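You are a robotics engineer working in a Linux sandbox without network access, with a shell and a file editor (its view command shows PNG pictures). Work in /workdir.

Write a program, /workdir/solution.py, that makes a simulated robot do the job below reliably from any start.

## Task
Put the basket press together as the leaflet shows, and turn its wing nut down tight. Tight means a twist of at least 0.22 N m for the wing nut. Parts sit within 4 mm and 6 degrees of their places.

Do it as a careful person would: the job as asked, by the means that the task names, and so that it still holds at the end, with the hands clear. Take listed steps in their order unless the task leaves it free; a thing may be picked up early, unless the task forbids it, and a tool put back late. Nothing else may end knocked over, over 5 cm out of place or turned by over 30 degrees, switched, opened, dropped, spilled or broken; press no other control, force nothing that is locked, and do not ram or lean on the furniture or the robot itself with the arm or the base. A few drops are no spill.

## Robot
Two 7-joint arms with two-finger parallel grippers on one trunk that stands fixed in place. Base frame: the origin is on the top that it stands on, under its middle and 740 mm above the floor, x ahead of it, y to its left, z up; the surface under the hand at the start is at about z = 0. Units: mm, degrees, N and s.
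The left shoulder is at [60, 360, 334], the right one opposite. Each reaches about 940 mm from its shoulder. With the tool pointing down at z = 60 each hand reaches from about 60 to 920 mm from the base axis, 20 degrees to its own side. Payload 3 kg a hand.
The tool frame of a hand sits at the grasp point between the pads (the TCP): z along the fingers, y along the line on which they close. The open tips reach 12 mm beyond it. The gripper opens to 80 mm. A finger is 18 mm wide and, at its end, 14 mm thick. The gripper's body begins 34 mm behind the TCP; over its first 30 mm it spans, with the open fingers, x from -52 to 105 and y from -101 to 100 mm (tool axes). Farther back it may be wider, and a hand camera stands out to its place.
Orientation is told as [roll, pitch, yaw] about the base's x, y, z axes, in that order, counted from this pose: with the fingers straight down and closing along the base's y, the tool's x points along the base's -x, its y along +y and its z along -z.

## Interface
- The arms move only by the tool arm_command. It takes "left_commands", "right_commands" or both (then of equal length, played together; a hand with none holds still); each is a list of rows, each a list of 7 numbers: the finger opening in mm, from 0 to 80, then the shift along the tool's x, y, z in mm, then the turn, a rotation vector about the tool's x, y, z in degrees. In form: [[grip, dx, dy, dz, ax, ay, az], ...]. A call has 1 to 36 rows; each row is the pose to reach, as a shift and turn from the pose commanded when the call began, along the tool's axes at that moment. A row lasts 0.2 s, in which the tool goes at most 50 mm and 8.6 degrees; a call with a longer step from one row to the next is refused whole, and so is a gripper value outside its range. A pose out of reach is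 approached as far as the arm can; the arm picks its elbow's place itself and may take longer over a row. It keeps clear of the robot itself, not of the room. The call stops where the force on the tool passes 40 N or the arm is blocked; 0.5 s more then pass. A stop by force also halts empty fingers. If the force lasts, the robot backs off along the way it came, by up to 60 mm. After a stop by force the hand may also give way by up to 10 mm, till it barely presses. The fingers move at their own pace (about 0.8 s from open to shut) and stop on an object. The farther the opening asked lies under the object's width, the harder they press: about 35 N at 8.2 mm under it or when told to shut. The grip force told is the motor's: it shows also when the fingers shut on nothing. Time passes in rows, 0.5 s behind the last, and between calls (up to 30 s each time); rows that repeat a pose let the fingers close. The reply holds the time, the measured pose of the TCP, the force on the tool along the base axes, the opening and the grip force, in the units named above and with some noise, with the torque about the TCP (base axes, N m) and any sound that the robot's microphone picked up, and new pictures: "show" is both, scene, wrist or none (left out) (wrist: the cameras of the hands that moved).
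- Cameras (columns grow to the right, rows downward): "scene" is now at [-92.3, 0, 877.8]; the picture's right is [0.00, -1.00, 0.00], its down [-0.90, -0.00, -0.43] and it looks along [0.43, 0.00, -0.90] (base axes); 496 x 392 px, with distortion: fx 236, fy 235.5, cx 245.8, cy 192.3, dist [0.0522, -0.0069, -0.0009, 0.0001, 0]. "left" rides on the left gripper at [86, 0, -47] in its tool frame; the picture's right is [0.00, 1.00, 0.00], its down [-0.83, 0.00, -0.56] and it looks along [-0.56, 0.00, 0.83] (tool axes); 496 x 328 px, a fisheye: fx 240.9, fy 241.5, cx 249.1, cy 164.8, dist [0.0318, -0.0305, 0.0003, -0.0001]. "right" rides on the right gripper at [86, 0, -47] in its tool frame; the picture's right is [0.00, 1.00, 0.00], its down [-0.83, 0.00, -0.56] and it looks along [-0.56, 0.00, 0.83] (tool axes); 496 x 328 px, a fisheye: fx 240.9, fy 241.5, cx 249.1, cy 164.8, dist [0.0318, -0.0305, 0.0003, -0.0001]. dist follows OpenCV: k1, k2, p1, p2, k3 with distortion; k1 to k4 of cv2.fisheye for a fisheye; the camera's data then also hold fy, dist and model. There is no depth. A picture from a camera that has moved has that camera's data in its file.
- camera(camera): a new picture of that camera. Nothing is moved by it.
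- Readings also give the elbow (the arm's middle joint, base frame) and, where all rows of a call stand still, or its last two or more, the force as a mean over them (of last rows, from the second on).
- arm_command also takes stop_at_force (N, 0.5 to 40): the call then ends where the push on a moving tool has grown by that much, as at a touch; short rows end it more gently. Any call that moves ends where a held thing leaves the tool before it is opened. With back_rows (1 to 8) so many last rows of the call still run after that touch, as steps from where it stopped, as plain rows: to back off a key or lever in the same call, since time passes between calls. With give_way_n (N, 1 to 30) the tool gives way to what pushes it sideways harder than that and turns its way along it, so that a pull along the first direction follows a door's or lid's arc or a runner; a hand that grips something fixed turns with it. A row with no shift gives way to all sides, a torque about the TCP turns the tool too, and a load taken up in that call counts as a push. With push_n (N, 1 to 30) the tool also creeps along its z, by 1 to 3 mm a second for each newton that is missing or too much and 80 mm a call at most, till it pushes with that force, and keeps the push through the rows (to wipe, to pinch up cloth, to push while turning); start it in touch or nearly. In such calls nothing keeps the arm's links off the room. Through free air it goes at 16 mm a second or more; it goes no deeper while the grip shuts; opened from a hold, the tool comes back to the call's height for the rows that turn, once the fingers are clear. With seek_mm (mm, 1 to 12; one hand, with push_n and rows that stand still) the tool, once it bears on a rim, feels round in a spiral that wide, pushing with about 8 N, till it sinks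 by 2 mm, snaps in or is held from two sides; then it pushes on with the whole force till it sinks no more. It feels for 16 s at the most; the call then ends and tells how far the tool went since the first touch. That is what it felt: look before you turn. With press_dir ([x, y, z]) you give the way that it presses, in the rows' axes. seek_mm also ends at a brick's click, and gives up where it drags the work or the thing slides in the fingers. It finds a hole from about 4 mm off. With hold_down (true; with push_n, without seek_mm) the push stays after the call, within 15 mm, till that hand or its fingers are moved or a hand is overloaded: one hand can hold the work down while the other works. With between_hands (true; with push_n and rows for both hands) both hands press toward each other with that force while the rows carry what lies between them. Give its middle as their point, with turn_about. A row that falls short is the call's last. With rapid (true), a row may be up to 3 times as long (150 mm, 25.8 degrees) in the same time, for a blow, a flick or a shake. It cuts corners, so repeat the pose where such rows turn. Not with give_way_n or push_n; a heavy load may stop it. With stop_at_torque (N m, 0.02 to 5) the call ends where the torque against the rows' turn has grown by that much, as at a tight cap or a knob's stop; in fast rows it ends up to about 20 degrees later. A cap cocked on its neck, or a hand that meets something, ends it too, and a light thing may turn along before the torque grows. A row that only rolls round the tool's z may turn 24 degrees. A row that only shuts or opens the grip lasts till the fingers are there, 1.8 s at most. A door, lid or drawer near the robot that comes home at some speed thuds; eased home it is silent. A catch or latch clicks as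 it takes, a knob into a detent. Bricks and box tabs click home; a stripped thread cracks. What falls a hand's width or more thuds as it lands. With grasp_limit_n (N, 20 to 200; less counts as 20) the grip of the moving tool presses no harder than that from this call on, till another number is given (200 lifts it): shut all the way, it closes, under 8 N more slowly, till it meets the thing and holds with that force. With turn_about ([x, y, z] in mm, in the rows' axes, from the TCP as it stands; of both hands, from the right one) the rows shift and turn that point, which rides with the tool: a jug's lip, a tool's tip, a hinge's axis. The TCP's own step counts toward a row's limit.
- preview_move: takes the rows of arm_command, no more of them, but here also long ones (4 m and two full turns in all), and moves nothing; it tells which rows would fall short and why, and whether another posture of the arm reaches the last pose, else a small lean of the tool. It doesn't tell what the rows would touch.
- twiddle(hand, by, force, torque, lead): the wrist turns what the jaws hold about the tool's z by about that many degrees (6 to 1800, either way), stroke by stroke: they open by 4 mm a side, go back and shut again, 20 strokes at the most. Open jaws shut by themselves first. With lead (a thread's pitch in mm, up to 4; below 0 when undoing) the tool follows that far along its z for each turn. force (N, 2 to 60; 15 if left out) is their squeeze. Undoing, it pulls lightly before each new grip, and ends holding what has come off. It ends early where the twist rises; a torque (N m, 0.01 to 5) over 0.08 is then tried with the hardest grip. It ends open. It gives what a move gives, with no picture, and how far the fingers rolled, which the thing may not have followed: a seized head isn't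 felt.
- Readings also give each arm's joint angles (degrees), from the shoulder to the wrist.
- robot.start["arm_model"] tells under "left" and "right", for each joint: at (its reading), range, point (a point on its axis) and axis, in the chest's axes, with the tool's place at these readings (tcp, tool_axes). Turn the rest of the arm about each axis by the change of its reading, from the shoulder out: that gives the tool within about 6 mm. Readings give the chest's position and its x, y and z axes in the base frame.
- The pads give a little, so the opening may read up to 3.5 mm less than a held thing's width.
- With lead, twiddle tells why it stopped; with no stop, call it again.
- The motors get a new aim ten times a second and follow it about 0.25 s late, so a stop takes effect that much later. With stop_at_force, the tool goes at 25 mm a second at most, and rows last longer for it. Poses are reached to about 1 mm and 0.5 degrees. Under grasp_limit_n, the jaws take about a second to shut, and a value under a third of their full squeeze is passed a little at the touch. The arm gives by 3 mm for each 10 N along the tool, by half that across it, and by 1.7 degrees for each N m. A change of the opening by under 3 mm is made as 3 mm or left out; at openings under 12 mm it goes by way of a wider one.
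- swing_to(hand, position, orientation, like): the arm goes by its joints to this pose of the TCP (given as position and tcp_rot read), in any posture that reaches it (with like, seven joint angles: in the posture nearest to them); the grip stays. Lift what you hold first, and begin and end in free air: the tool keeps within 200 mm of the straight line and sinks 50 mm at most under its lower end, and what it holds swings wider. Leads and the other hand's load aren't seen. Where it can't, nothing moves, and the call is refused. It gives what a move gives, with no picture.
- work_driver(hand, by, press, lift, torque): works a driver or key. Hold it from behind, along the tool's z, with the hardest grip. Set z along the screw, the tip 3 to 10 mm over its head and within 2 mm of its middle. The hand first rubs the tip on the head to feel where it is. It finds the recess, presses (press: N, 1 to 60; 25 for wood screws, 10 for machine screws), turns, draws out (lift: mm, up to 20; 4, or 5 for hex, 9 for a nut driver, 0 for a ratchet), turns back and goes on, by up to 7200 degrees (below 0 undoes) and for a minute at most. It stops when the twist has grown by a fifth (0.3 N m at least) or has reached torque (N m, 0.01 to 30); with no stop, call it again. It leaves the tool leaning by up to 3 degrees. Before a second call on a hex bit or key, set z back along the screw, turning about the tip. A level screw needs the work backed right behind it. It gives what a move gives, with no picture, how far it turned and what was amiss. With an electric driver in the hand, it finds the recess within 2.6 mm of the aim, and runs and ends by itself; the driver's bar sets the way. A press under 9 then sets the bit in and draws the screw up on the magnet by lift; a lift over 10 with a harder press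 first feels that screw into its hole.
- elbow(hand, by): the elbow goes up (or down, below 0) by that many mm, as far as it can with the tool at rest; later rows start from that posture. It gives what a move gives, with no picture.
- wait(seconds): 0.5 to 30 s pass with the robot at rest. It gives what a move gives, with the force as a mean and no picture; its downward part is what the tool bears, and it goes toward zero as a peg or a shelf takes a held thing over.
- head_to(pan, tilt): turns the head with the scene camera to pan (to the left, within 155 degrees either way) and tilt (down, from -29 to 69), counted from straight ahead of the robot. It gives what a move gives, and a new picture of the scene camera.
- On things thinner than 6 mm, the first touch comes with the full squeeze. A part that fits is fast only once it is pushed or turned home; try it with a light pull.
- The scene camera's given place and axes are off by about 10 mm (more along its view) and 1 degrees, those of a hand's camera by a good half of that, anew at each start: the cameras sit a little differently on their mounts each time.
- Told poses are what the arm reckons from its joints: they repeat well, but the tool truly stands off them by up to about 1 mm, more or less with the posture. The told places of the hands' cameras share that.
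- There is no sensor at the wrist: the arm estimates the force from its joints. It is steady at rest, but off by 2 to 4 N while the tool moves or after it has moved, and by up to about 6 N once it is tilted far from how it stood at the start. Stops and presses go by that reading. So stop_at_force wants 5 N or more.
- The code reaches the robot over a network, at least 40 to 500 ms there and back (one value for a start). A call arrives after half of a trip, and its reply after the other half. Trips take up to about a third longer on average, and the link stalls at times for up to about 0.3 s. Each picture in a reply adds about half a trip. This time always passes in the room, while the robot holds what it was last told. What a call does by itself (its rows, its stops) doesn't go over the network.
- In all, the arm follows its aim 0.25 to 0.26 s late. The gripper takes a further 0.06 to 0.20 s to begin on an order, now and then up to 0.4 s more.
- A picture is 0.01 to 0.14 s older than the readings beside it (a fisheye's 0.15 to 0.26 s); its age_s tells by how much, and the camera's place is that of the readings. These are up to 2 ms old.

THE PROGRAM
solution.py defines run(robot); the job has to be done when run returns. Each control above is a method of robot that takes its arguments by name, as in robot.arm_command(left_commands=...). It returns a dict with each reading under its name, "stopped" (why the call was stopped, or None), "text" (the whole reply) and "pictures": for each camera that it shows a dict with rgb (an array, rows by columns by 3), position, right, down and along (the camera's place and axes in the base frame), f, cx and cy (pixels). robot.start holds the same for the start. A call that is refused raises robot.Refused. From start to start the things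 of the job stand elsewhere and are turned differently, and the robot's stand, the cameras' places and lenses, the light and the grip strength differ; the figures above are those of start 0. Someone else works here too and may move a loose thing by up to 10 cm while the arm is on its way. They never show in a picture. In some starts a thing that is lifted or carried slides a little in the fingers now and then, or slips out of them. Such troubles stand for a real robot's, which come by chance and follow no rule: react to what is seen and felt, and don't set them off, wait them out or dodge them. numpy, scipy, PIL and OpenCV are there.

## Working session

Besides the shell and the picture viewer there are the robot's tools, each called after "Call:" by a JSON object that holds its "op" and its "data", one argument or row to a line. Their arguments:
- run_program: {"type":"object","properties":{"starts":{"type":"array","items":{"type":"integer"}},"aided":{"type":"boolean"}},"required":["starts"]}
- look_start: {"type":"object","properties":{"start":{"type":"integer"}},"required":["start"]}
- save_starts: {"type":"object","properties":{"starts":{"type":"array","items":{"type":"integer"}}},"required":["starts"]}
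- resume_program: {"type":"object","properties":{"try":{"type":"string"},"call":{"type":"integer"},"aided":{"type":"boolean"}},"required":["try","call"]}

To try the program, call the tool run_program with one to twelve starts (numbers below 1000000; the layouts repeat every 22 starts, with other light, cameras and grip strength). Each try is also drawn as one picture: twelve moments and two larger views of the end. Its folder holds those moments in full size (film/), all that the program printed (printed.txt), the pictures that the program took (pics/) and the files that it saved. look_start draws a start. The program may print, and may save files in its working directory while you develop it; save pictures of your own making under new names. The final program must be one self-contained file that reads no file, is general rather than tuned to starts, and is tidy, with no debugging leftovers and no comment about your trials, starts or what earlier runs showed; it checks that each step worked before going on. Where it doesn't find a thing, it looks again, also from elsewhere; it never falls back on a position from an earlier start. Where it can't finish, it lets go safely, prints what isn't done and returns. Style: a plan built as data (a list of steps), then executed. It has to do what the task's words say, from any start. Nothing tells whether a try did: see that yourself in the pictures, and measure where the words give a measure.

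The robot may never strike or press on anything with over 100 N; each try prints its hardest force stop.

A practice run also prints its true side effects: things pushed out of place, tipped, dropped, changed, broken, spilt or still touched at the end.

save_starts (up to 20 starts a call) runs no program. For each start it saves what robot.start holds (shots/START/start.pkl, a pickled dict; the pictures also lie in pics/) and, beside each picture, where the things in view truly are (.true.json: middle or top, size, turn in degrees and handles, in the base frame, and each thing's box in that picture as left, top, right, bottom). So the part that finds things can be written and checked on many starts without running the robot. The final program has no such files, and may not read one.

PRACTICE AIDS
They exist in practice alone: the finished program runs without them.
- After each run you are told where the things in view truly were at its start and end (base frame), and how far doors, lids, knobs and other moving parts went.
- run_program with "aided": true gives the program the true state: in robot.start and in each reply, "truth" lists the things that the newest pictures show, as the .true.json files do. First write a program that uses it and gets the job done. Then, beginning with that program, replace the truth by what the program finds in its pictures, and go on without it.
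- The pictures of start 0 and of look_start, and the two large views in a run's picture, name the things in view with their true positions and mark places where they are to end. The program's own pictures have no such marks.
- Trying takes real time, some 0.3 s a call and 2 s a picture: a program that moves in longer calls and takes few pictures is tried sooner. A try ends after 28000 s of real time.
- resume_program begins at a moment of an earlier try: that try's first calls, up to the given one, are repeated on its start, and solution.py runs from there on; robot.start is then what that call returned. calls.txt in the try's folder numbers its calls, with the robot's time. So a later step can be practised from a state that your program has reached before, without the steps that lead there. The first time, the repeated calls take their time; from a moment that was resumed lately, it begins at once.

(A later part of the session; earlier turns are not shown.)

```bash
cd /workdir; cat src/00_head.py src/10_shapes.py src/20_body.py
```

```text
"""Puts the basket press together as its leaflet shows and turns the wing nut down tight.

Things are found by matching the edges of their shapes in the cameras' pictures. For each part a grasp is
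planned that suits both the place where it lies and its seat. The job itself is the list PLAN at the end.
Units: mm, degrees, N, N m. A pose is a 4 x 4 matrix, in the base frame unless said otherwise.
"""
import math
from collections import Counter, namedtuple
from contextlib import suppress

import cv2
import numpy as np
from scipy.spatial.transform import Rotation


class Trouble(Exception):
    """A step did not work as planned."""


class NoWay(Trouble):
    """An arm cannot get to where it is wanted."""


# ---------------------------------------------------------------- poses

def frame(position=(0, 0, 0), axes=np.eye(3)):
    pose = np.eye(4)
    pose[:3, :3], pose[:3, 3] = axes, position
    return pose


def shift(x=0.0, y=0.0, z=0.0):
    return frame((x, y, z))


def turn(x=0.0, y=0.0, z=0.0):
    return frame(axes=Rotation.from_rotvec([x, y, z], degrees=True).as_matrix())


def step_of(six):
    """The pose, or poses, made of a shift and a rotation vector."""
    six = np.asarray(six, float)
    pose = np.zeros(six.shape[:-1] + (4, 4))
    pose[..., :3, :3] = Rotation.from_rotvec(six[..., 3:], degrees=True).as_matrix()
    pose[..., :3, 3], pose[..., 3, 3] = six[..., :3], 1.0
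    return pose


def six_of(pose):
    return np.r_[pose[:3, 3], Rotation.from_matrix(pose[:3, :3]).as_rotvec(degrees=True)]


def inverse(pose):
    return frame(-pose[:3, 3] @ pose[:3, :3], pose[:3, :3].T)


def placed(pose, points):
    """Points given in a pose (or in each of many poses), seen from outside."""
    return np.asarray(points, float) @ np.swapaxes(pose[..., :3, :3], -1, -2) + pose[..., None, :3, 3]


def norm(vectors):
    return np.linalg.norm(vectors, axis=-1)


def unit(vectors):
    return vectors / (norm(vectors)[..., None] + 1e-12)


def angle_between(a, b):
    return math.degrees(math.acos(np.clip(np.dot(a, b), -1, 1)))


def tilt_of(pose):
    return angle_between(pose[:3, 2], (0, 0, 1))


def level(pose):
    """The pose on the table under this one, without its tilt."""
    return shift(*pose[:2, 3]) @ turn(z=math.degrees(math.atan2(pose[1, 0], pose[0, 0])))


FINGERS_DOWN = turn(y=180)


def tool_pose(position, orientation):
    return frame(position, Rotation.from_euler("xyz", orientation, degrees=True).as_matrix()) @ FINGERS_DOWN


def orientation_of(pose):
    return Rotation.from_matrix((pose @ FINGERS_DOWN)[:3, :3]).as_euler("xyz", degrees=True)
# ---------------------------------------------------------------- shapes

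def circle(radius, z):
    """Edge samples of a circle about the z axis: rows of a point and its tangent."""
    a = np.linspace(0, 2 * np.pi, int(np.clip(1.6 * radius, 14, 56)), endpoint=False)
    return np.c_[radius * np.cos(a), radius * np.sin(a), np.full_like(a, z), -np.sin(a), np.cos(a), 0 * a]


def line(start, end, count=None):
    start, way = np.asarray(start, float), np.subtract(end, start, dtype=float)
    count = count or int(np.clip(norm(way) / 6, 4, 20))
    return np.c_[start + np.outer((np.arange(count) + 1) / (count + 1), way), np.tile(unit(way), (count, 1))]


def loop(corners):
    return np.vstack([line(a, b) for a, b in zip(corners, np.roll(corners, -1, axis=0))])


def rectangle(x, y, z, pose=np.eye(4)):
    return loop(placed(pose, [(-x, -y, z), (x, -y, z), (x, y, z), (-x, y, z)]))


def spread_out(points, count):
    """Some of the points, from the first on, each as far as can be from those before it."""
    chosen = points[:1]
    while len(chosen) < min(count, len(points)):
        chosen = np.vstack([chosen, points[norm(points[:, None] - chosen).min(1).argmax()]])
    return chosen


class Tube:
    """A cylinder about the z axis, with a bore if its inner radius is above zero."""

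    def __init__(self, inner, outer, low, high):
        self.inner, self.outer, self.low, self.high = inner, outer, low, high
        self.edges = np.vstack([circle(r, z) for r in (inner, outer) if r for z in (low, high)])

    def distance(self, points):
        r = np.hypot(points[..., 0], points[..., 1])
        across = np.maximum(r - self.outer, self.inner - r) if self.inner else r - self.outer
        along = np.maximum(points[..., 2] - self.high, self.low - points[..., 2])
        return np.where((across > 0) & (along > 0), np.hypot(across, along), np.maximum(across, along))

    def contour(self, eye):
        """The two lines along which a look from the eye grazes the wall."""
        far = math.hypot(eye[0], eye[1])
        if far <= self.outer:
            return []
        middle, half = math.atan2(eye[1], eye[0]), math.acos(self.outer / far)
        feet = [(self.outer * math.cos(a), self.outer * math.sin(a)) for a in (middle - half, middle + half)]
        return [line((*foot, self.low), (*foot, self.high)) for foot in feet]


class Prism:
    """A convex polygon in the x-z plane, drawn out along y."""

    def __init__(self, polygon, y_from, y_to):
        ends = [np.array([(x, y, z) for x, z in polygon], float) for y in (y_from, y_to)]
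        self.edges = np.vstack([loop(ends[0]), loop(ends[1])] + [line(a, b) for a, b in zip(*ends)])
        sides = unit(np.cross(np.roll(ends[0], -1, axis=0) - ends[0], (0, 1, 0)))
        sides *= np.sign(((ends[0] - ends[0].mean(0)) * sides).sum(1))[:, None]
        self.normals = np.vstack([sides, (0, -1, 0), (0, 1, 0)])
        self.offsets = np.r_[(sides * ends[0]).sum(1), -y_from, y_to]

    def distance(self, points):
        heights = self.normals @ points.reshape(-1, 3).T - self.offsets[:, None]
        return heights.max(0).reshape(points.shape[:-1])

    def contour(self, eye):
        return []


def box(x_from, x_to, y_from, y_to, low, high):
    return Prism([(x_from, low), (x_to, low), (x_to, high), (x_from, high)], y_from, y_to)


class Shape:
    """Solids, with the edges and the tint (ranges of hue and saturation) that they show in a picture."""

    def __init__(self, solids, edges=None, tint=None):
        self.solids, self.tint = solids, tint
        self.surface = np.vstack([solid.edges[:, :3] for solid in solids])
        self.edges = np.vstack(edges or [solid.edges for solid in solids])
        self.radius = norm(self.surface).max() + 2
        points = np.random.default_rng(0).uniform(self.surface.min(0), self.surface.max(0), (1500, 3))
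        self.core = spread_out(points[self.distance(points) < -1.2], 40)

    def distance(self, points):
        return np.minimum.reduce([solid.distance(points) for solid in self.solids])

    def outline(self, eye):
        return np.vstack([self.edges] + [edge for solid in self.solids for edge in solid.contour(eye)])


def distance_to(things, points, limit=60.0):
    """How far each point is from the nearest of some (shape, pose) pairs, up to a limit."""
    flat = points.reshape(-1, 3)
    nearest = np.full(len(flat), limit)
    for shape, pose in things:
        way = flat - pose[:3, 3]
        near = np.einsum("ij,ij->i", way, way) < (shape.radius + limit) ** 2
        if near.any():
            nearest[near] = np.minimum(nearest[near], shape.distance(way[near] @ pose[:3, :3]))
    return nearest.reshape(points.shape[:-1])


# The press has its origin on the table under the spindle; every loose part has it in its middle.
FLOOR_Z, RING_Z, SPINDLE_TOP, SLOT_RADIUS, PITCH = 30.0, 45.5, 154.0, 47.0, 1.5
SLOTS = [turn(z=45 * k) @ shift(y=SLOT_RADIUS) for k in range(8)]
PRESS = Shape(
    [box(-94.5, 94.5, -84.5, 84.5, 0, 18), Tube(71.6, 76.8, 18, 43.5), Tube(38.3, 58.1, 18, 43.4),
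     Tube(0, 4.8, FLOOR_Z, SPINDLE_TOP)],
    [rectangle(94.5, 84.5, 18), circle(71.6, 43.5), circle(76.8, 43.5), circle(38.3, RING_Z), circle(58.1, RING_Z),
     circle(3.4, SPINDLE_TOP)] + [rectangle(14.7, 5.1, 43.4, slot) for slot in SLOTS])
PLATE = Shape([Tube(0, 36, -15, -1.5), Tube(0, 16, -1.5, 15)],
              [circle(36, -15), circle(36, -1.5), circle(16, -1.5), circle(16, 15), circle(5.7, 15)], (32, 51, 0.42, 1.3))
BLOCK = Shape([Tube(0, 18.8, -35, 35)], [circle(r, z) for r in (8.7, 18.7) for z in (-35, 35)], (44, 72, 0.28, 0.95))
COLLAR = Shape([Tube(5.5, 16, -5, 5)], [circle(r, z) for r in (7.5, 16) for z in (-5, 5)], (64, 95, 0.55, 2))
HOOP = Shape([Tube(43, 59, 4, 7), Tube(55, 59, -7, 4)], [circle(43, 7), circle(59, 7), circle(59, -7)], (-180, 180, -1, 0.38))
STAVE = Shape([box(-14, 14, -4.5, 4.5, -40.7, 40.7), box(-12.7, 12.7, -3.3, 3.3, -42.5, 42.5)],
              [rectangle(12.7, 3.3, z) for z in (-42.5, 42.5)] + [box(-14, 14, -4.5, 4.5, -40.7, 40.7).edges],
              (42, 60, 0.6, 1.6))
WING = [(11, -9.5), (29, -4.5), (29, 13), (20.5, 13.5), (11, 6)]
NUT = Shape([Tube(5.3, 12, -13.5, 6.5), Prism(WING, -4, 4), Prism([(-x, z) for x, z in WING], -4, 4)],
            tint=(-10, 28, 0.3, 2.5))
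BOARD = Shape([box(-145, 145, -120, 120, 0, 10)])
RACK = Shape(BOARD.solids + [box(x - 2.7, x + 2.7, -110, 110, 10, 24) for x in (-38, -22, 82, 98)], [BOARD.edges])
LEAFLET = Shape([Prism([(-96, 0), (96, 0), (45, 265)], -210, 210)],
                [loop([(-96, -210, 0), (-96, 210, 0), (45, 210, 265), (45, -210, 265)])], (-180, 180, -1, 0.33))
KEEP_OUT = Shape([box(0, 900, -900, 900, 0, 280)])
GLASS = Shape([Tube(25.5, 28, 88, 92), Tube(0, 23, 10, 60)], [circle(25.5, 92), circle(28, 92)])
HOLDER = Shape([Tube(26.5, 29.5, 10, 48)], [circle(26.5, 48), circle(29.5, 48)])
# ---------------------------------------------------------------- the robot's body

# The left arm is the mirror image of the right one. Joints and links are given for the right arm stretched
# upward, from its shoulder: a joint as its axis (1 is y, 2 is z) and its offset from the joint before it.
SHOULDER = np.array([60.0, -360.0, 334.0])
JOINTS = [(2, (0, 0, 0)), (1, (0, 0, 0)), (2, (0, 0, 316)), (1, (82.5, 0, 0)), (2, (-82.5, 0, 384)),
          (1, (0, 0, 0)), (2, (-88, 0, 207))]
JOINT_RANGE = np.array([(-164, 164), (-99, 99), (-164, 164), (6, 174), (-164, 164), (-33, 179), (-209, 119)])
MIRROR = {"right": np.eye(4), "left": np.diag([1.0, -1, 1, 1])}
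OTHER = {"left": "right", "right": "left"}
# Balls that cover the arm: link, middle in that link's frame, radius. The last link's frame is the tool's.
BALLS = np.array(
    [(0, 0, -72, 0, 57), (0, 0, -25, -30, 60), (1, 0, 72, 0, 57), (1, 0, 25, 50, 60), (1, 0, 0, 120, 60),
     (1, 0, 0, 170, 60), (2, 0, 0, -100, 60), (2, 15, 10, -55, 55), (2, 82, 58, 0, 55), (3, 0, -58, 0, 55),
     (3, 0, 0, 0, 55), (3, -70, -10, 55, 55), (3, -82, 0, 100, 58), (4, 0, 0, -220, 58), (4, 0, 45, -175, 48),
     (4, 0, 80, -125, 36), (4, 0, 90, -70, 36), (4, 0, 75, 0, 54), (5, 0, 0, 0, 50), (5, -85, 0, 15, 48),
     (5, -85, 0, -35, 50), (6, 0, 0, -140, 48), (6, 38, -50, -128, 28), (6, -38, 0, -60, 26),
     (6, 55, 0, -82, 14), (6, 93, 0, -60, 20), (6, 0, -42, -12, 26), (6, 0, 42, -12, 26), (6, 0, 0, -10, 24)]
    + [(6, 0, y, z, 34) for y in (-75, -25, 25, 75) for z in (-58, -90)], float)
BALL_LINK, BALL_RADIUS = BALLS[:, 0].astype(int), BALLS[:, 4]
COLUMN = Shape([Tube(0, 72, 0, 40), Tube(0, 58, 40, 334), box(-160, 0, -95, 95, 0, 100)])
MAST = Shape([Tube(0, 70, 0, 150), Tube(0, 35, 150, 900)])
TRUNK = [(COLUMN, shift(60, -360)), (COLUMN, shift(60, 360)), (MAST, np.eye(4))]
CAMERA_MOUNT = frame((86.5, 0, -47.3), np.array([(0, 1, 0), (-0.8274, 0, -0.5616), (-0.5616, 0, 0.8274)]).T)


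def spin(axis, degrees):
    """Rotation matrices about y (axis 1) or z (axis 2), for an array of angles."""
    a = np.radians(degrees)
    i, j = (2, 0) if axis == 1 else (0, 1)
    out = np.zeros(np.shape(a) + (3, 3))
    out[..., axis, axis] = 1
    out[..., i, i] = out[..., j, j] = np.cos(a)
    out[..., j, i], out[..., i, j] = np.sin(a), -np.sin(a)
    return out


def link_poses(hand, postures):
    """The poses of the seven links, for each row of joint angles."""
    pose, links = frame(SHOULDER), []
    for (axis, offset), angles in zip(JOINTS, np.atleast_2d(postures).T):
        joint = np.tile(frame(offset), (len(angles), 1, 1))
        joint[:, :3, :3] = spin(axis, angles)
        pose = pose @ joint
        links.append(pose)
    return MIRROR[hand] @ np.stack(links, axis=1) @ MIRROR[hand]


def arm_balls(hand, postures):
    links = link_poses(hand, postures)[:, BALL_LINK]
    return np.einsum("pbij,bj->pbi", links[..., :3, :3], BALLS[:, 1:4] @ MIRROR[hand][:3, :3]) + links[..., :3, 3]


def postures_for(hand, pose):
    """All postures that give the tool this pose, with the last joint taken in small steps."""
    pose = MIRROR[hand] @ pose @ MIRROR[hand]
    q7 = np.tile(np.arange(*JOINT_RANGE[6], 1.5), 2)
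    branch = np.repeat([1, -1], len(q7) // 2)
    link6 = pose[:3, :3] @ spin(2, -q7)
    wrist = pose[:3, 3] - link6 @ JOINTS[6][1] - SHOULDER
    upper, fore = np.add(JOINTS[2][1], JOINTS[3][1]), np.array(JOINTS[4][1])
    straight = angle_between(unit(upper), unit(fore))
    with np.errstate(invalid="ignore"):
        bend = (norm(wrist) ** 2 - upper @ upper - fore @ fore) / (2 * norm(upper) * norm(fore))
        q4 = straight + np.degrees(np.arccos(bend))
        in4, in6 = spin(1, -q4) @ upper + fore, np.einsum("pij,pi->pj", link6, wrist)
        q6 = np.degrees(branch * np.arccos(in4[:, 2] / np.hypot(in6[:, 0], in6[:, 2]))
                        - np.arctan2(in6[:, 0], in6[:, 2]))
    in5 = np.einsum("pij,pj->pi", spin(1, q6), in6)
    q5 = np.degrees(np.arctan2(0, in4[:, 0]) - np.arctan2(in5[:, 1], in5[:, 0]))
    link3 = link6 @ spin(1, -q6) @ spin(2, -q5) @ spin(1, -q4)
    q1 = np.degrees(np.arctan2(link3[:, 1, 2], link3[:, 0, 2]))
    q2 = np.degrees(np.arccos(np.clip(link3[:, 2, 2], -1, 1)))
    q3 = np.degrees(np.arctan2(link3[:, 2, 1], -link3[:, 2, 0]))
    found = np.r_[np.c_[q1, q2, q3, q4, q5, q6, q7], np.c_[q1 + 180, -q2, q3 + 180, q4, q5, q6, q7]]
    found[:, :6] = (found[:, :6] + 180) % 360 - 180
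    return found[((found > JOINT_RANGE[:, 0]) & (found < JOINT_RANGE[:, 1])).all(1)]


def grid(xs, ys, zs):
    return np.stack(np.meshgrid(xs, ys, zs), axis=-1).reshape(-1, 3).astype(float)


HAND_BODY = np.vstack(
    [grid(np.linspace(-18, 18, 7), np.linspace(-100, 100, 33), [-34]),
     grid([-22, 22], np.linspace(-102, 102, 27), [-44]), grid([-28, 28], np.linspace(-102, 102, 15), [-62, -90]),
     grid([-52, -44, -36, -28], np.linspace(-17, 17, 5), [-42]), grid([-52], [-17, 0, 17], [-60, -78]),
     placed(CAMERA_MOUNT, grid([-13, 0, 13], [-13, 0, 13], [0, -13, -27])),
     line((25, 0, -88), (85, 0, -64), 10)[:, :3]])


def finger_points(opening):
    half = np.vstack([grid([-9, 0, 9], [0, 7, 14], [-4, 4, 12]), grid([-10, 0, 10], [12, 20], [-10]),
                      grid([-10, 0, 10], [18, 26], [-17, -27])]) + (0, opening / 2, 0)
    return np.vstack([half, half * (1, -1, 1)])


def fingers(opening):
    """The fingers as the hand's camera sees them; the edges are those of the black pads."""
    solids, edges = [box(-20, 20, -103, 103, -90, -33)], []
    for side in (-1, 1):
        def y(depth):
            return side * (opening / 2 + depth)
        solids += [box(-9, 9, *sorted((y(0), y(15))), -5.5, 11.5), box(-10, 10, *sorted((y(8), y(27))), -34, -5.5)]
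        edges += [line((8.75, y(9.5), -4), (8.75, y(9.5), 10.5), 12), line((8.75, y(1), 10.8), (8.75, y(9), 10.8), 8),
                  line((-8.75, y(1), -4.2), (-8.75, y(7), -4.2), 6)]
    return Shape(solids, edges)
```

```bash
cd /workdir; cat src/30_vision.py src/35_parts.py
```

```text
# ---------------------------------------------------------------- seeing

SIGHT_STEPS = np.r_[1, 2, 3.5, np.arange(5, 60, 2.5), np.arange(60, 200, 5.0)]
WOOD_RATIOS = np.float32([0.25, 0.38])  # log(red / green) and log(green / blue)


def sample(image, pixels, method=cv2.INTER_LINEAR):
    """The image's values at a two-dimensional array of pixel positions."""
    return cv2.remap(image, pixels.astype(np.float32), None, method)


def all_round(support, pixels):
    """The mean support of an outline's samples, in which its weakest quarter counts most."""
    way = pixels - pixels.mean(0)
    quarters = np.array_split(np.argsort(np.arctan2(way[:, 1], way[:, 0])), min(4, len(way)))
    return 0.6 * support.mean(0) + 0.4 * np.min([support[quarter].mean(0) for quarter in quarters], axis=0)


class View:
    """A picture from a hand's fisheye camera, with the poses of that camera (eye) and of the tool."""

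    def __init__(self, picture, tool, mount, opening):
        self.lens, self.rgb, self.opening = picture, picture["rgb"], opening
        self.tool, self.eye, self.own = tool, tool @ mount, [(fingers(opening), tool)]
        self.smooth = cv2.GaussianBlur(self.rgb.astype(np.float32), (0, 0), 0.7)
        rows, columns = np.indices(self.rgb.shape[:2])
        self.valid = np.hypot(columns - picture["cx"], rows - picture["cy"]) < 1.08 * picture["f"]
        self.valid[:3] = self.valid[-3:] = self.valid[:, :3] = self.valid[:, -3:] = False
        # Edge strength (0 to 1) and twice the edge's direction, as a vector for each pixel.
        level = np.log(self.smooth + 25)
        gx, gy = (cv2.Scharr(level, cv2.CV_32F, *order) / 32 for order in ((1, 0), (0, 1)))
        field = np.dstack([(gx * gx - gy * gy).sum(2), 2 * (gx * gy).sum(2)])
        self.field = field * (self.valid / ((gx * gx + gy * gy).sum(2) + 0.04 ** 2))[..., None]
        # Hue and saturation, freed of the camera's colour cast by way of the wood that fills most of any picture.
        ratios = -np.diff(np.log(self.smooth + 8), axis=2)
        wood = self.valid & (norm(ratios - WOOD_RATIOS) < 0.2)
        ratios += WOOD_RATIOS - np.median(np.vstack([ratios[wood], WOOD_RATIOS]), axis=0)
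        self.hue, self.saturation = np.degrees(np.arctan2(ratios[..., 1], ratios[..., 0])), norm(ratios)

    def tinted(self, tint):
        """1 where the picture has this tint, 0 elsewhere."""
        low, high, pale, deep = tint or (-999, 999, -9, 9)
        inside = np.minimum(np.minimum(self.hue - low, high - self.hue) / 4,
                            np.minimum(self.saturation - pale, deep - self.saturation) / 0.1)
        return (0.5 + inside).clip(0, 1) * self.valid

    def project(self, points, eye=None):
        eye = self.eye if eye is None else eye
        local = (points - eye[:3, 3]) @ eye[:3, :3]
        off_axis, k = np.hypot(local[..., 0], local[..., 1]) + 1e-9, self.lens["dist"]
        t = np.arctan2(off_axis, local[..., 2]).clip(max=1.5)
        bend = np.polyval([k[3], k[2], k[1], k[0], 1], t * t)
        scale = (t * bend / off_axis)[..., None] * (self.lens["f"], self.lens["fy"])
        return local[..., :2] * scale + (self.lens["cx"], self.lens["cy"])

    def shows(self, points):
        u, v = np.rint(self.project(points)).astype(int).T
        return self.valid[v.clip(0, self.valid.shape[0] - 1), u.clip(0, self.valid.shape[1] - 1)]

    def hidden(self, points, things):
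        way = self.eye[:3, 3] - points
        steps = np.minimum(SIGHT_STEPS, norm(way)[:, None])
        sight = points[:, None] + unit(way)[:, None] * steps[..., None]
        return distance_to(things, sight, 1.0).min(1) < -0.15

    def in_sight(self, points, others=()):
        return self.shows(points) & ~self.hidden(points, list(others) + self.own)

    def edges_of(self, shape, pose, others=()):
        """The shape's edge samples that this view shows, and how many it would show with nothing in the way."""
        edges = shape.outline(placed(inverse(pose), [self.eye[:3, 3]])[0])
        edges = edges[~self.hidden(placed(pose, edges[:, :3]), [(shape, pose)])]
        edges = edges[np.unique(self.project(placed(pose, edges[:, :3])) // 2, axis=0, return_index=True)[1]]
        return edges[self.in_sight(placed(pose, edges[:, :3]), others)], len(edges)

    def draw(self, edges, poses):
        """Where edge samples fall in the picture, and their normals there."""
        pixels = self.project(placed(poses, edges[:, :3]))
        along = unit(self.project(placed(poses, edges[:, :3] + 0.2 * edges[:, 3:])) - pixels)
        return pixels, along[..., ::-1] * (-1, 1)

    def support(self, edges, poses, blur=0.0):
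        """For each pose, how well the picture shows an edge of the right direction at each sample."""
        pixels, normals = self.draw(edges, poses)
        seen = sample(cv2.GaussianBlur(self.field, (0, 0), blur) if blur else self.field, pixels)
        nx, ny = normals[..., 0], normals[..., 1]
        return seen[..., 0] * (nx * nx - ny * ny) + seen[..., 1] * 2 * nx * ny

    def match(self, edges, pose, reach):
        """Pairs edge samples with the picture's edges: the points, the edges' pixels, normals and weights."""
        pixels, normals = self.draw(edges, pose)
        offsets = np.arange(-reach - 1, reach + 1.01, 0.25)
        across = sample(self.smooth, pixels[:, None] + normals[:, None] * offsets[:, None], cv2.INTER_CUBIC)
        slope = norm(across[:, 4:] - across[:, :-4]) / (across.mean((1, 2)) + 25)[:, None]
        before, here, after, offsets = slope[:, :-2], slope[:, 1:-1], slope[:, 2:], offsets[3:-3]
        strength = here ** 2 / (here ** 2 + 0.06 ** 2) * ((here >= before) & (here > after))
        best = np.arange(len(edges)), (strength * np.sqrt(here) * np.exp(-(offsets / reach) ** 2)).argmax(1)
        fine = (after - before)[best] / (2 * (2 * here - before - after)[best] + 1e-6)
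        found = pixels + normals * (offsets[best[1]] + 0.25 * fine.clip(-1, 1))[:, None]
        return edges[:, :3], found, normals, strength[best]

    def misfit(self, match, pose, eye=None):
        points, found, normals, _ = match
        return ((self.project(placed(pose, points), eye) - found) * normals).sum(1)


def least_misfit(misfit, weights, values, spread, tolerance):
    """Robust Gauss-Newton steps on values that are expected within spread of zero."""
    for _ in range(3):
        errors = misfit(values)
        slopes = np.stack([misfit(values + 0.01 * step) - errors for step in np.eye(len(values))], axis=1) / 0.01
        weighted = slopes.T * (weights / (1 + (errors / tolerance) ** 2))
        values = values - np.linalg.solve(weighted @ slopes + np.diag(spread ** -2.0),
                                          weighted @ errors + values / spread ** 2)
    return values


def edges_in(shape, pose, views, others):
    """The views that show the shape with the edges that they show, and the count to measure support by."""
    seen = [(view, *view.edges_of(shape, pose, others)) for view in views]
    count = max(sum(len(edges) for _, edges, _ in seen), 0.4 * max(whole for _, _, whole in seen))
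    return [(view, edges) for view, edges, _ in seen if len(edges)], count


def tint_share(shape, poses, views, others):
    """For each of some poses near the first, the share of the shape that has its tint in the views."""
    total, count = np.zeros(len(poses)), 1e-9
    for view in views:
        core = shape.core[view.in_sight(placed(poses[0], shape.core), others)]
        if len(core):
            total += sample(view.tinted(shape.tint), view.project(placed(poses, core))).sum(1)
            count += len(core)
    return total / count


def likeness(shape, pose, views, others=()):
    """Near 1 where the views show the shape at this pose, near 0 where they don't."""
    seen, count = edges_in(shape, pose, views, others)
    support = sum(len(edges) * all_round(view.support(edges, pose[None])[0], view.draw(edges, pose)[0])
                  for view, edges in seen) / count
    return float(support * min(1, tint_share(shape, pose[None], views, others)[0] / 0.6))


def track(shape, guess, spread, views, others=(), rounds=4, pivot=None):
    """The shape's pose and likeness, within about spread (shift and turn, in a pivot's or its own axes) of a guess."""
    spread, six, random = np.asarray(spread, float), np.zeros(6), np.random.default_rng(0)
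    pivot = guess if pivot is None else pivot
    offset = inverse(pivot) @ guess

    def pose_at(values):
        return pivot @ step_of(values) @ offset
    for k in range(rounds):
        trials = six + np.r_[np.zeros((1, 6)), random.normal(size=(400, 6))] * spread * 0.6 ** k
        poses = pose_at(trials)
        seen, count = edges_in(shape, poses[0], views, others)
        support = sum(view.support(edges, poses, 2.0 * 0.6 ** k).sum(1) for view, edges in seen) / count
        support += 0.5 * tint_share(shape, poses, views, others)
        six = trials[np.argmax(support - 0.001 * ((trials / spread) ** 2).sum(1))]
    seen, _ = edges_in(shape, pose_at(six), views, others)
    for reach in (3, 2, 1.5) if seen else ():
        matches = [(view, view.match(edges, pose_at(six), reach)) for view, edges in seen]
        six = least_misfit(lambda values: np.concatenate([v.misfit(match, pose_at(values)) for v, match in matches]),
                           np.concatenate([match[3] for _, match in matches]), six, spread, reach / 3)
    return pose_at(six), likeness(shape, pose_at(six), views, others)


def follow(shape, guess, spread, views, others=(), pivot=None):
    """As track, for a thing that has most likely stayed put: a shift, and then a turn, must match clearly better."""
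    best = track(shape, guess, np.minimum(spread, 0.5), views, others, 0, pivot)
    for share in ((1, 1, 1, 0.1, 0.1, 0.1), 1):
        pose, score = track(shape, guess, np.multiply(spread, share), views, others, 4, pivot)
        if score > best[1] + 0.1:
            best = pose, score
    return best


class Chart:
    """A view's edge field as a camera at the same place would have it when looking straight down."""

    SIZE, FOCUS = 900, 250.0

    def __init__(self, view, shape):
        self.view, self.shape, self.eye = view, shape, view.eye[:3, 3]
        slopes = (np.indices((self.SIZE, self.SIZE)) - self.SIZE / 2) / self.FOCUS
        pixels = view.project(self.eye + 300 * np.dstack([slopes[0], slopes[1], -np.ones_like(slopes[0])]))
        field = sample(cv2.GaussianBlur(view.field, (0, 0), 1.0), pixels).view(np.complex64)[..., 0]
        normal = np.sqrt(field)
        gx, gy = ((step[..., 0] * normal.real + step[..., 1] * normal.imag) for step in np.gradient(pixels, axis=(0, 1)))
        self.field = ((gx + 1j * gy) ** 2 / (gx * gx + gy * gy + 1e-12) * abs(field)).astype(np.complex64)
        self.field[[0, -1]] = self.field[:, [0, -1]] = 0
        self.tinted = sample(view.tinted(shape.tint), pixels)

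    def values(self, image, points, xs, ys):
        """The image's values at each point (given from the eye), for each shift of a grid."""
        i, j = (np.rint((points[:, [k]] + places) * self.FOCUS / -points[:, 2:] + self.SIZE / 2)
                .astype(int).clip(0, self.SIZE - 1) for k, places in enumerate((xs, ys)))
        return image[i[:, :, None], j[:, None, :]]

    def support(self, rest, xs, ys):
        """The support for the shape in a resting pose at each place of a small grid, and this view's weight."""
        rest, xs, ys = shift(xs.mean(), ys.mean()) @ rest, xs - xs.mean(), ys - ys.mean()
        edges, whole = self.view.edges_of(self.shape, rest)
        if len(edges) < 0.3 * whole:
            return 0.0, 0.0
        weight, edges = len(edges) / whole, edges[::1 + len(edges) // 70]
        points, tangents = placed(rest, edges[:, :3]) - self.eye, edges[:, 3:] @ rest[:3, :3].T
        along = unit(tangents[:, :2] - points[:, :2] * (tangents[:, 2:] / points[:, 2:]))
        facing = (-(along[:, 0] - 1j * along[:, 1]) ** 2).astype(np.complex64)
        # Less the mean direction, so that wood grain supports nothing.
        support = ((facing - facing.mean())[:, None, None] * self.values(self.field, points, xs, ys)).real
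        support = all_round(support, points[:, :2] / points[:, 2:])
        tint = self.values(self.tinted, placed(rest, self.shape.core) - self.eye, xs, ys).mean(0)
        return (support + 0.3) * tint - 0.3, weight


def overlaps(shape, pose, others):
    return (distance_to(others, placed(pose, shape.core), 5.0) < -0.5).mean() > 0.1


def best_views(views, point, count=4):
    """The views that show a point from nearest."""
    showing = [view for view in views if view.shows(np.array([point]))[0]]
    return sorted(showing or views, key=lambda view: norm(view.eye[:3, 3] - point))[:count]


def search(shape, rests, area, views, others, count, crowd, pitch=3.0):
    """The likeliest poses of a shape that lies in one of the resting poses in the area; crowd at most on one spot."""
    charts, tile, found = {view: Chart(view, shape) for view in views}, 30 * pitch, []
    for x in np.arange(area[0], area[1], tile):
        for y in np.arange(area[2], area[3], tile):
            xs, ys = np.arange(x, min(x + tile, area[1]), pitch), np.arange(y, min(y + tile, area[3]), pitch)
            near = best_views(views, (xs.mean(), ys.mean(), 20))
            for rest in rests:
                votes = [charts[view].support(rest, xs, ys) for view in near]
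                weight = sum(w for _, w in votes)
                if weight:
                    score = sum(support * w for support, w in votes) / (weight + 0.5)
                    peaks = (score == cv2.dilate(score, np.ones((9, 9)))) & (score > max(-0.12, score.max() - 0.15))
                    found += [(score[i, j], shift(xs[i], ys[j]) @ rest) for i, j in np.argwhere(peaks)]
    best = []
    for _, pose in sorted(found, key=lambda item: -item[0]):
        if sum(norm(pose[:3, 3] - other[:3, 3]) < 25 for other in best) < crowd and not overlaps(shape, pose, others):
            best.append(pose)
        if len(best) == count:
            break
    return best


def sightings(shape, rests, play, area, views, others=(), count=6, crowd=2, guesses=()):
    """Where the shape may be in the area, as pairs of a pose and its likeness, the likeliest first."""
    guesses = [*guesses, *search(shape, rests, area, views, others, count, crowd)]
    tracked = [track(shape, guess, play, best_views(views, guess[:3, 3]), others) for guess in guesses]
    found = []
    for pose, score in sorted(tracked, key=lambda pair: -pair[1]):
        if not overlaps(shape, pose, [*others, *((shape, other) for other, _ in found)]):
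            found.append((pose, score))
    return found


def fit_mount(mount, views, press=None):
    """The camera's true pose on its hand, from the fingers and, if given, the press in its views."""
    spread = np.array([5, 5, 5, 0.6, 0.6, 0.6, 5, 5, 3, 0.1, 0.1, 3])
    values = np.zeros(12)
    for reach in (5, 4, 3, 2, 1.5):
        matches = []
        for view in views:
            view.eye = view.tool @ mount @ step_of(values[:6])
            matches.append((view, view.match(view.own[0][0].edges, view.tool, reach), view.tool))
            if press is not None:
                pose = press @ step_of(values[6:])
                matches.append((view, view.match(view.edges_of(PRESS, pose)[0][::2], pose, reach), None))

        def misfit(trial):
            camera = mount @ step_of(trial[:6])
            return np.concatenate([view.misfit(match, press @ step_of(trial[6:]) if pose is None else pose,
                                               view.tool @ camera) for view, match, pose in matches])
        values = least_misfit(misfit, np.concatenate([m[3] for _, m, _ in matches]), values, spread, reach / 3)
    mount = mount @ step_of(values[:6])
    for view in views:
        view.eye = view.tool @ mount
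    return mount


def mount_from_fingers(mount, views):
    """The camera's pose on its hand, searched for by where the pads stand in its views."""
    for view in views:
        view.eye = view.tool @ mount
    steps = np.arange(-18, 18.1, 1.2)
    shifts = step_of(np.c_[grid(steps, steps, steps), np.zeros((len(steps) ** 3, 3))])
    support = sum(view.support(view.own[0][0].edges, view.tool @ shifts, 1.0).sum(1) for view in views)
    return fit_mount(inverse(shifts[support.argmax()]) @ mount, views)
# ---------------------------------------------------------------- the parts, and how they can be held

# twins: the turns after which a part looks the same. lies: the ways in which it lies on a flat top.
# play: how far its pose may differ from these. seats: its places on the press.
# entry: how far it slides from its guide's mouth to its seat. push: the finger opening to push it home with.
# grips: those with which it can be fitted. pinches: further grips, with which it can only be moved.
Part = namedtuple("Part", "shape twins lies play seats entry push grips pinches")
# pose: the tool's, seen from the part. opening: that of the fingers as they come down on the part.
Grip = namedtuple("Grip", "pose width opening cost")


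def spun(step, pose=np.eye(4), whole=360):
    return [turn(z=angle) @ pose for angle in range(0, whole, step)]


def flipped(twins):
    return twins + [turn(y=180) @ twin for twin in twins]


def resting(shape, turns, heights=(0,)):
    """The poses of a shape, turned in these ways, whose lowest point is at one of the heights."""
    return [shift(z=height - placed(pose, shape.surface)[:, 2].min()) @ pose for pose in turns for height in heights]


def grips(at, width, leans=range(-165, 181, 15), backs=(0, 2), cost=0.0):
    """Grips that close along the y axis of a pose, with the tool drawn back from there by each of some lengths.

    The tool leans about that axis, with its camera upward if the lean is above 0.
    """
    return [Grip(at @ turn(y=lean) @ shift(z=back) @ FINGERS_DOWN, width, min(80, width + (10 if k else 16)), cost + k)
            for k, back in enumerate(backs) for lean in leans]


UPRIGHT, ACROSS = np.eye(4), turn(z=90)
PARTS = {
    "plate": Part(
        PLATE, twins=spun(15), lies=flipped([UPRIGHT]) + spun(45, turn(y=20)), play=(3, 3, 4, 7, 7, 0.1),
        seats=[shift(z=FLOOR_Z + 15)], entry=SPINDLE_TOP - FLOOR_Z, push=18,
        grips=grips(shift(z=15.5), 32, [45]) + grips(shift(z=13), 32, [0], cost=1),
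        pinches=grips(shift(z=15.5), 32, [-20, 20, 35]) + grips(shift(z=-4), 72, backs=(0, 4))),
    "block": Part(
        BLOCK, twins=flipped(spun(15)), lies=[UPRIGHT] + spun(15, turn(y=90), 180), play=(3, 3, 3, 5, 5, 0.1),
        seats=[shift(z=FLOOR_Z + 65)], entry=SPINDLE_TOP - FLOOR_Z - 30, push=18,
        grips=grips(shift(z=28), 38, [0], (0, 6)) + grips(shift(z=15), 38, [45, -45, 60, 75, 90], (0, 4), cost=1),
        pinches=grips(shift(z=10), 38, [105, 120, 135], [3]) + grips(turn(x=90), 70, [0], (3, 12))),
    "stave": Part(
        STAVE, twins=flipped(spun(180)), play=(3, 3, 3, 7, 7, 10),
        lies=([way for lie in (UPRIGHT, turn(x=90), turn(y=90)) for way in spun(12, lie, 180)]
              + [way for lean in (25, 55, 77) for way in spun(15, turn(x=lean))]),
        seats=[slot @ shift(z=FLOOR_Z + 42.5) for slot in SLOTS], entry=RING_Z - FLOOR_Z, push=0,
        grips=(grips(shift(z=42), 9, [0], [0]) + grips(shift(z=42.5), 9, [25, -25], [0], cost=2)
               + grips(shift(z=41), 9, [45], [0], cost=5)),
        pinches=(grips(shift(z=30) @ ACROSS, 28, range(-20, 91, 10), (9.5, 12))
                 + grips(shift(z=30), 9, range(-20, 91, 10), (10, 16)) + grips(ACROSS, 28, [60, 90, 120, 135], (9.5, 12)))),
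    "hoop": Part(
        HOOP, twins=spun(15), lies=[UPRIGHT] + spun(45, turn(y=18)), play=(3, 3, 4, 5, 5, 0.1),
        seats=[shift(z=FLOOR_Z + 81)], entry=11, push=80,
        grips=grips(shift(y=51, z=10.5), 16, [0]) + grips(shift(y=-51, z=10.5), 16, [0]),
        pinches=grips(shift(y=51, z=11), 16, [20, 40]) + grips(shift(y=-51, z=11), 16, [20, 40])),
    "collar": Part(
        COLLAR, twins=flipped(spun(15)), lies=[UPRIGHT] + spun(45, turn(y=28)), play=(2, 2, 4, 10, 10, 0.1),
        seats=[shift(z=FLOOR_Z + 105)], entry=SPINDLE_TOP - FLOOR_Z - 100, push=18,
        grips=grips(shift(z=8.5), 32, [0], (0, 2, 3.5)) + grips(shift(z=11), 32, [25, 45], cost=2),
        pinches=grips(UPRIGHT, 32, range(-75, 91, 15), (8, 12))),
    "nut": Part(
        NUT, twins=spun(180), lies=flipped(spun(15, whole=180)) + spun(15, turn(x=90)), play=(3, 3, 4, 12, 12, 8),
        seats=spun(15, shift(z=SPINDLE_TOP + 7.5), 180), entry=6, push=None,
        grips=(grips(shift(z=2), 24, [0], (0, 4, 8)) + grips(shift(z=-1), 24, [-45, -25, 25, 45, 60], (4, 8), cost=1)
               + grips(shift(z=5) @ ACROSS, 58, [0, 25, 45], (4, 8), cost=2.5)),
        pinches=grips(shift(z=-1), 24, range(-175, 181, 5), (5, 9)) + [
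            grip for roll in (90, 75, 105) for grip in grips(shift(z=5) @ turn(z=roll), 58, backs=(4, 7, 10),
                                                             cost=1 + abs(roll - 90) / 10)]),
}
NUT_TIGHT_Z = FLOOR_Z + 123.5
STAVES = [f"stave {k + 1}" for k in range(len(SLOTS))]
FITTINGS = ["plate", "collar", "nut", "hoop", "block"]


def part_of(name):
    return PARTS[name.split()[0]]
```

```bash
cd /workdir; cat src/40_motion.py src/45_planning.py
```

```text
# ---------------------------------------------------------------- moving

EASY_POSTURE = np.array([0, -10, 0, 130, 0, 60, -45])
PARKED = np.array([-35, -20, 0, 125, 0, 75, -45])
Thing = namedtuple("Thing", "shape pose")


def strain(postures):
    """How awkward each posture is."""
    to_limit = np.minimum(postures - JOINT_RANGE[:, 0], JOINT_RANGE[:, 1] - postures)
    return (((postures - EASY_POSTURE) / (90, 70, 60, 90, 70, 90, 150)) ** 2
            + 2 * np.exp(-to_limit / (10, 10, 10, 3, 10, 10, 15))).sum(1)


class Cell:
    """The robot, what it knows of the things round it, and moves that keep clear of them."""

    def __init__(self, robot):
        self.robot, self.reply = robot, robot.start
        self.things, self.held, self.random = {}, {}, np.random.default_rng(0)
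        self.grip = {hand: 80.0 for hand in OTHER}
        self.mount = {hand: CAMERA_MOUNT for hand in OTHER}

    def tool(self, hand):
        return tool_pose(self.reply[hand + "_position"], self.reply[hand + "_tcp_rot"])

    def posture(self, hand):
        return np.array(self.reply[hand + "_joint angles"], float)

    def opening(self, hand):
        return self.reply[hand + "_gripper_width"]

    def others(self, *names):
        return [thing for name, thing in self.things.items() if name not in names]

    def look(self, hand):
        picture = self.robot.camera(camera=hand)["pictures"][hand]
        return View(picture, self.tool(hand), self.mount[hand], self.opening(hand))

    def run_through(self, hand, poses, **options):
        """Takes the tool through some poses, one for each row. Tells why it stopped short, if it did."""
        rows = [[self.grip[hand], *six_of(inverse(self.tool(hand)) @ pose).tolist()] for pose in poses]
        self.reply = self.robot.arm_command(**{hand + "_commands": rows}, **options)
        return self.reply["stopped"]

    def move(self, hand, pose=None, grip=None, pace=25.0, rest=1, **options):
        """Goes straight to a pose at pace mm a row and rests there for some rows."""
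        self.grip[hand] = self.grip[hand] if grip is None else float(np.clip(grip, 0, 80))
        six = np.zeros(6) if pose is None else six_of(inverse(self.tool(hand)) @ pose)
        count = min(36 - rest, max(1, math.ceil(norm(six[:3]) / pace), math.ceil(norm(six[3:]) / 8)))
        shares = np.minimum(1, np.arange(1, count + rest + 1) / count)
        return self.run_through(hand, self.tool(hand) @ step_of(np.outer(shares, six)), **options)

    def glide(self, hand, pose, pace=20.0):
        """Goes straight to a pose through free air."""
        if self.move(hand, pose, pace=pace):
            raise Trouble(self.reply["stopped"])

    def feel(self, hand, pose, pace=2.0, force=10):
        """Goes slowly toward a pose till something holds the hand back. Tells how far short of it that is."""
        short, way = np.inf, unit((pose - self.tool(hand))[:3, 3])
        for _ in range(5):
            stopped = self.move(hand, pose, pace=pace, stop_at_force=force)
            short, before = (pose - self.tool(hand))[:3, 3] @ way, short
            if not stopped or short > before - 1:
                break
        return short

    def in_free_air(self, hand, pose):
        """The pose, or the lowest one above it, at which the hand and its load are well clear of all things."""
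        points = [finger_points(self.opening(hand)), HAND_BODY[::3]]
        if hand in self.held:
            points.append(placed(self.held[hand].pose, self.held[hand].shape.surface))
        for rise in range(0, 200, 10):
            if distance_to(self.others(), placed(shift(z=rise) @ pose, np.vstack(points))).min() > 32:
                return shift(z=rise) @ pose
        return pose

    def clearance(self, hand, postures, at_work=False):
        """For each posture, by how much each bit of the arm is clear. At work the hand may come near things."""
        balls = arm_balls(hand, postures)
        outer, inner = BALL_LINK >= 5, BALL_LINK <= 1
        swept = (BALL_LINK >= 2) & ~(at_work & (BALL_LINK == 6) & (BALLS[:, 3] > -100))
        other = arm_balls(OTHER[hand], PARKED if at_work else self.posture(OTHER[hand]))[0]
        room = np.minimum(distance_to(self.others(), balls[:, swept], 110.0), balls[:, swept, 2])
        own = norm(balls[:, outer, None] - balls[:, None, inner]) - BALL_RADIUS[inner]
        gaps = [room - BALL_RADIUS[swept] - 10,
                own.min(2) - BALL_RADIUS[outer] - 10,
                distance_to(TRUNK, balls[:, BALL_LINK >= 2], 110.0) - BALL_RADIUS[BALL_LINK >= 2] - 10,
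                (norm(balls[:, :, None] - other) - BALL_RADIUS).min(2) - BALL_RADIUS - 40]
        if hand in self.held and not at_work:
            shape, pose = self.held[hand]
            load = placed(link_poses(hand, postures)[:, 6] @ pose, shape.surface[::4])
            gaps.append(np.minimum(distance_to(self.others() + TRUNK, load), load[..., 2]) - 10)
        return np.hstack(gaps)

    def choose_posture(self, hand, poses):
        """The easiest posture for the first of some poses from which the arm can go on to the rest, and its cost."""
        later = cost = None
        for pose in poses[::-1]:
            postures = postures_for(hand, pose)
            own = strain(postures)
            postures, own = postures[own < 12], own[own < 12]
            if not len(postures):
                return None, np.inf
            gap = self.clearance(hand, postures, at_work=True).min(1)
            own += np.where(gap < 0, np.inf, 3 * np.exp(-gap.clip(0) / 10))
            if later is not None:
                own = own + (cost + (norm(postures[:, None] - later) / 50) ** 2).min(1)
            later, cost = postures, own
        return later[cost.argmin()], cost.min() / len(poses)

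    def route(self, hand, goal, roundabout):
        """Postures that lead from the present one to the goal with everything clear."""
        start = self.posture(hand)
        at_ends = self.clearance(hand, np.array([start, goal])) - 3

        def clear(way, margin):
            path = np.vstack([np.linspace(a, b, 2 + int(abs(b - a).max() / 3)) for a, b in zip(way, way[1:])])
            gone = np.r_[0, np.cumsum(norm(np.diff(link_poses(hand, path)[:, 6, :3, 3], axis=0)))][:, None]
            needed = np.minimum(at_ends[0] + gone / 10, at_ends[1] + (gone[-1] - gone) / 10).clip(max=margin)
            return (self.clearance(hand, path) >= needed).all()

        def raised(posture, height):
            pose = shift(z=height) @ link_poses(hand, posture)[0, 6]
            postures = np.vstack([postures_for(hand, pose), EASY_POSTURE])
            return postures[norm(postures - posture).argmin()]
        ways = [[]]
        for height in (60, 120, 200):
            ways += [[raised((start + goal) / 2, height)], [raised(start, height)], [raised(goal, height)],
                     [raised(start, height), raised(goal, height)]]
        ways = [] if roundabout else ways + [[EASY_POSTURE], [raised(start, 120), EASY_POSTURE, raised(goal, 120)]]
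        ways += [[(start + goal + EASY_POSTURE) / 3 + self.random.normal(size=7) * 20] for _ in range(60)]
        ways += [list((np.array([start, goal]) + EASY_POSTURE) / 2 + self.random.normal(size=(2, 7)) * 20)
                 for _ in range(60)]
        for margin, count in ((15, 13), (3, len(ways))):
            for between in ways[:count]:
                if clear([start, *between, goal], margin):
                    return [*between, goal]
        raise NoWay(f"no clear way for the {hand} arm")

    def swing(self, hand, posture):
        """Goes by the joints to a posture, in hops so short that the robot takes no other way."""
        start = self.posture(hand)
        hops = math.ceil((abs(posture - start) / (60, 45, 60, 45, 90, 90, 180)).max() - 0.01)
        for like in np.linspace(start, posture, hops + 1)[1:]:
            pose = link_poses(hand, like)[0, 6]
            self.reply = self.robot.swing_to(hand=hand, position=pose[:3, 3].tolist(), like=like.tolist(),
                                             orientation=orientation_of(pose).tolist())
            if self.reply["stopped"]:
                raise Trouble(self.reply["stopped"])

    def travel(self, hand, goal):
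        """Brings the arm to a posture."""
        for attempt in range(6):
            free = self.in_free_air(hand, self.tool(hand))
            if free[2, 3] > self.tool(hand)[2, 3]:
                self.glide(hand, free)
            with suppress(self.robot.Refused):
                for posture in self.route(hand, goal, roundabout=attempt > 0):
                    self.swing(hand, posture)
                return
        raise NoWay(f"the robot refuses every way for the {hand} arm")

    def park(self, hand):
        if norm((link_poses(hand, PARKED)[0, 6] - self.tool(hand))[:3, 3]) > 20:
            self.travel(hand, PARKED)

    def go(self, hand, *poses):
        """Brings the tool to the first of some poses, in a posture that suits all of them."""
        entry = self.in_free_air(hand, poses[0])
        from_above = entry[2, 3] > poses[0][2, 3]
        posture, cost = self.choose_posture(hand, [entry, *poses] if from_above else poses)
        if not np.isfinite(cost):
            raise NoWay(f"the {hand} hand does not reach {poses[0][:3, 3].round()}")
        self.park(OTHER[hand])
        self.travel(hand, posture)
        if from_above:
            self.glide(hand, poses[0])

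    def views_of(self, hand, target, distance, count, lean=25):
        """Pictures of a point from well-spread directions, which lean about so far from straight down."""
        if self.grip[hand] < 80 and hand not in self.held:
            self.move(hand, grip=80)
        angles = [(heading, slant) for heading in range(0, 360, 30) for slant in (-30, -15, 5, 25, 45)]
        tools = np.array([viewpoint(target, distance, *pair) for pair in angles])
        ways = (tools @ CAMERA_MOUNT)[:, :3, 2]
        sight = target - ways[:, None] * np.arange(45, distance, 8)[:, None]
        costs = np.array([strain(postures_for(hand, tool)).min(initial=np.inf) + ((abs(slant) - lean) / 20) ** 2
                          for tool, (_, slant) in zip(tools, angles)])
        costs += 3 * (distance_to(self.others(), sight).min(1) < 5)
        costs[np.minimum(*hand_gaps(self.others(), tools, [80], 40.0)) < 40] = np.inf
        views = []
        while len(views) < count and np.isfinite(costs.min()):
            best = costs.argmin()
            costs[best] = np.inf
            if self.choose_posture(hand, [tools[best]])[1] < 8:
                with suppress(NoWay):
                    self.go(hand, tools[best])
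                    views.append(self.look(hand))
                    costs += 10 * np.exp(-(norm(ways - ways[best]) / 0.45) ** 2)
        if not views:
            raise NoWay(f"the {hand} hand cannot look at {np.round(target)}")
        return views


def hand_gaps(things, tools, openings, limit=15.0):
    """By how much the fingers, and the rest of the hand, are clear of the things and the table at each pose."""
    clouds = placed(tools, np.vstack([finger_points(opening) for opening in openings])), placed(tools, HAND_BODY)
    return [np.minimum(distance_to(things, points, limit), points[..., 2]).min(-1) for points in clouds]


def viewpoint(target, distance, heading, lean):
    """The tool pose whose camera looks at the target toward a heading, leaning so far from straight down."""
    axes = turn(z=heading) @ turn(y=34 - lean) @ FINGERS_DOWN
    return shift(*target) @ frame(axes=(axes @ CAMERA_MOUNT)[:3, :3]) @ shift(z=-distance) @ inverse(CAMERA_MOUNT)
# ---------------------------------------------------------------- planning a carry

STAND_OFF, HOVER = 55.0, 10.0
# taken: the twin in which the part is gripped. target: the part's pose at the end.
Carry = namedtuple("Carry", "cost name hand grip taken target")


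def loose_of(grip):
    return max(14.0, grip.width + 6)


def lifted(tool):
    return shift(z=22) @ tool @ shift(z=-18)


def least_rise(things, tool, grip, entry):
    """How far above a pose the hand has to stop for want of room, when it comes straight down."""
    rises = np.r_[np.arange(0, 20), np.arange(20, entry + HOVER, 4)]
    tools = np.array([shift(z=rise) @ tool for rise in rises])
    fingers_gap, body_gap = hand_gaps(things, tools, (grip.width, loose_of(grip)))
    blocked = np.flatnonzero((fingers_gap < 0.9) | (body_gap < 3))
    return np.r_[rises, np.inf][blocked.max(initial=-1) + 1]


def ways_to_take(things, part, pose, grip):
    """Each twin in which the hand has room for this grip: its cost, the tool's poses, and the twin."""
    tools = pose @ np.array(part.twins) @ grip.pose
    from_above = tools[:, 2, 2] < -0.3
    tools, twins = tools[from_above], np.array(part.twins)[from_above]
    sweep = tools[:, None] @ np.array([shift(z=-back) for back in (0, 12, 30, STAND_OFF)])
    fingers_gap, body_gap = (gap.min(1) for gap in hand_gaps(things, sweep, [grip.opening]))
    return [(3 * math.exp(-body_gap[k] / 6), [tool @ shift(z=-STAND_OFF), tool, lifted(tool)], twins[k])
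            for k, tool in enumerate(tools) if fingers_gap[k] > 0.3 and body_gap[k] > 3]


def ways_to_put(things, targets, grip, entry):
    """Each target to which the hand has room to bring a part: its cost, the tool's poses, and the target."""
    ways = []
    for target in targets:
        tool = target @ grip.pose
        rise = least_rise(things, tool, grip, entry) if tool[2, 2] < 0.1 else np.inf
        if rise <= max(entry - 4, 1):
            ways.append((rise / 10, [shift(z=entry + HOVER) @ tool, shift(z=rise) @ tool], target))
    return ways


def easiest(cell, hand, ways, limit):
    """The cost and the outcome of the way that suits this arm best, if it costs less than the limit."""
    best = (limit, None)
    at_least = [cost + np.mean([strain(postures_for(hand, pose)).min(initial=np.inf) for pose in poses])
                for cost, poses, _ in ways]
    for k in np.argsort(at_least):
        cost, poses, outcome = ways[k]
        if at_least[k] < best[0]:
            best = min(best, (cost + cell.choose_posture(hand, poses)[1], outcome), key=lambda way: way[0])
    return best


def plan_carry(cell, name, part, usable, targets, entry):
    """The easiest way to bring a part to one of the targets with one of the usable grips, or None."""
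    pose, best = cell.things[name].pose, Carry(30.0, name, None, None, None, None)
    for grip in sorted(usable, key=lambda grip: grip.cost):
        takes = ways_to_take(cell.others(), part, pose, grip) if grip.cost + 1 < best.cost else []
        for hand in sorted(OTHER, reverse=bool(pose[1, 3] < 0)):
            take_cost, taken = easiest(cell, hand, takes, best.cost - grip.cost - 0.5)
            if taken is not None:
                puts = ways_to_put(cell.others(name), targets, grip, entry)
                put_cost, target = easiest(cell, hand, puts, best.cost - grip.cost - take_cost)
                if target is not None:
                    best = Carry(grip.cost + take_cost + put_cost, name, hand, grip, taken, target)
    return best if best.hand else None


def free_spots(cell, name):
    """A few well-spread places on the table or on the fittings' board that have room for a part."""
    spots = grid(np.arange(240, 520, 20), np.arange(-440, 561 if name in STAVES else 121, 20), [0, 10])
    footprint = spots[:, None] + np.vstack([(0, 0, 0), circle(45, 0)[::4, :3]])
    level_top = abs(np.minimum(distance_to(cell.others(name), footprint + (0, 0, 5)), footprint[..., 2] + 5) - 5) < 1
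    room = distance_to(cell.others("board"), spots + (0, 0, 15), 110.0) * level_top.all(1)
    sides = [spots[(room > max(50, room[side].max() - 20)) & side] for side in (spots[:, 1] <= 0, spots[:, 1] > 0)]
    return np.vstack([spread_out(side[np.argsort(abs(side[:, 0] - 420))], 2) for side in sides])


def resting_places(cell, name, thing):
    """Lists of poses in which to put a part down: upright, else nearly so, else on its side, else as it is."""
    spots, choices = free_spots(cell, name), [[UPRIGHT]]
    if thing.shape is not STAVE:
        choices.append([turn(x=20), turn(y=20)])
    if tilt_of(thing.pose) > 110:
        choices.append([turn(x=90), turn(x=-90)])
    for tilts in choices + [[frame(axes=thing.pose[:3, :3])]]:
        rests = resting(thing.shape, [way for tilt in tilts for way in spun(30, tilt)], [0.2])
        yield [shift(*spot) @ rest for spot in spots for rest in rests]
```

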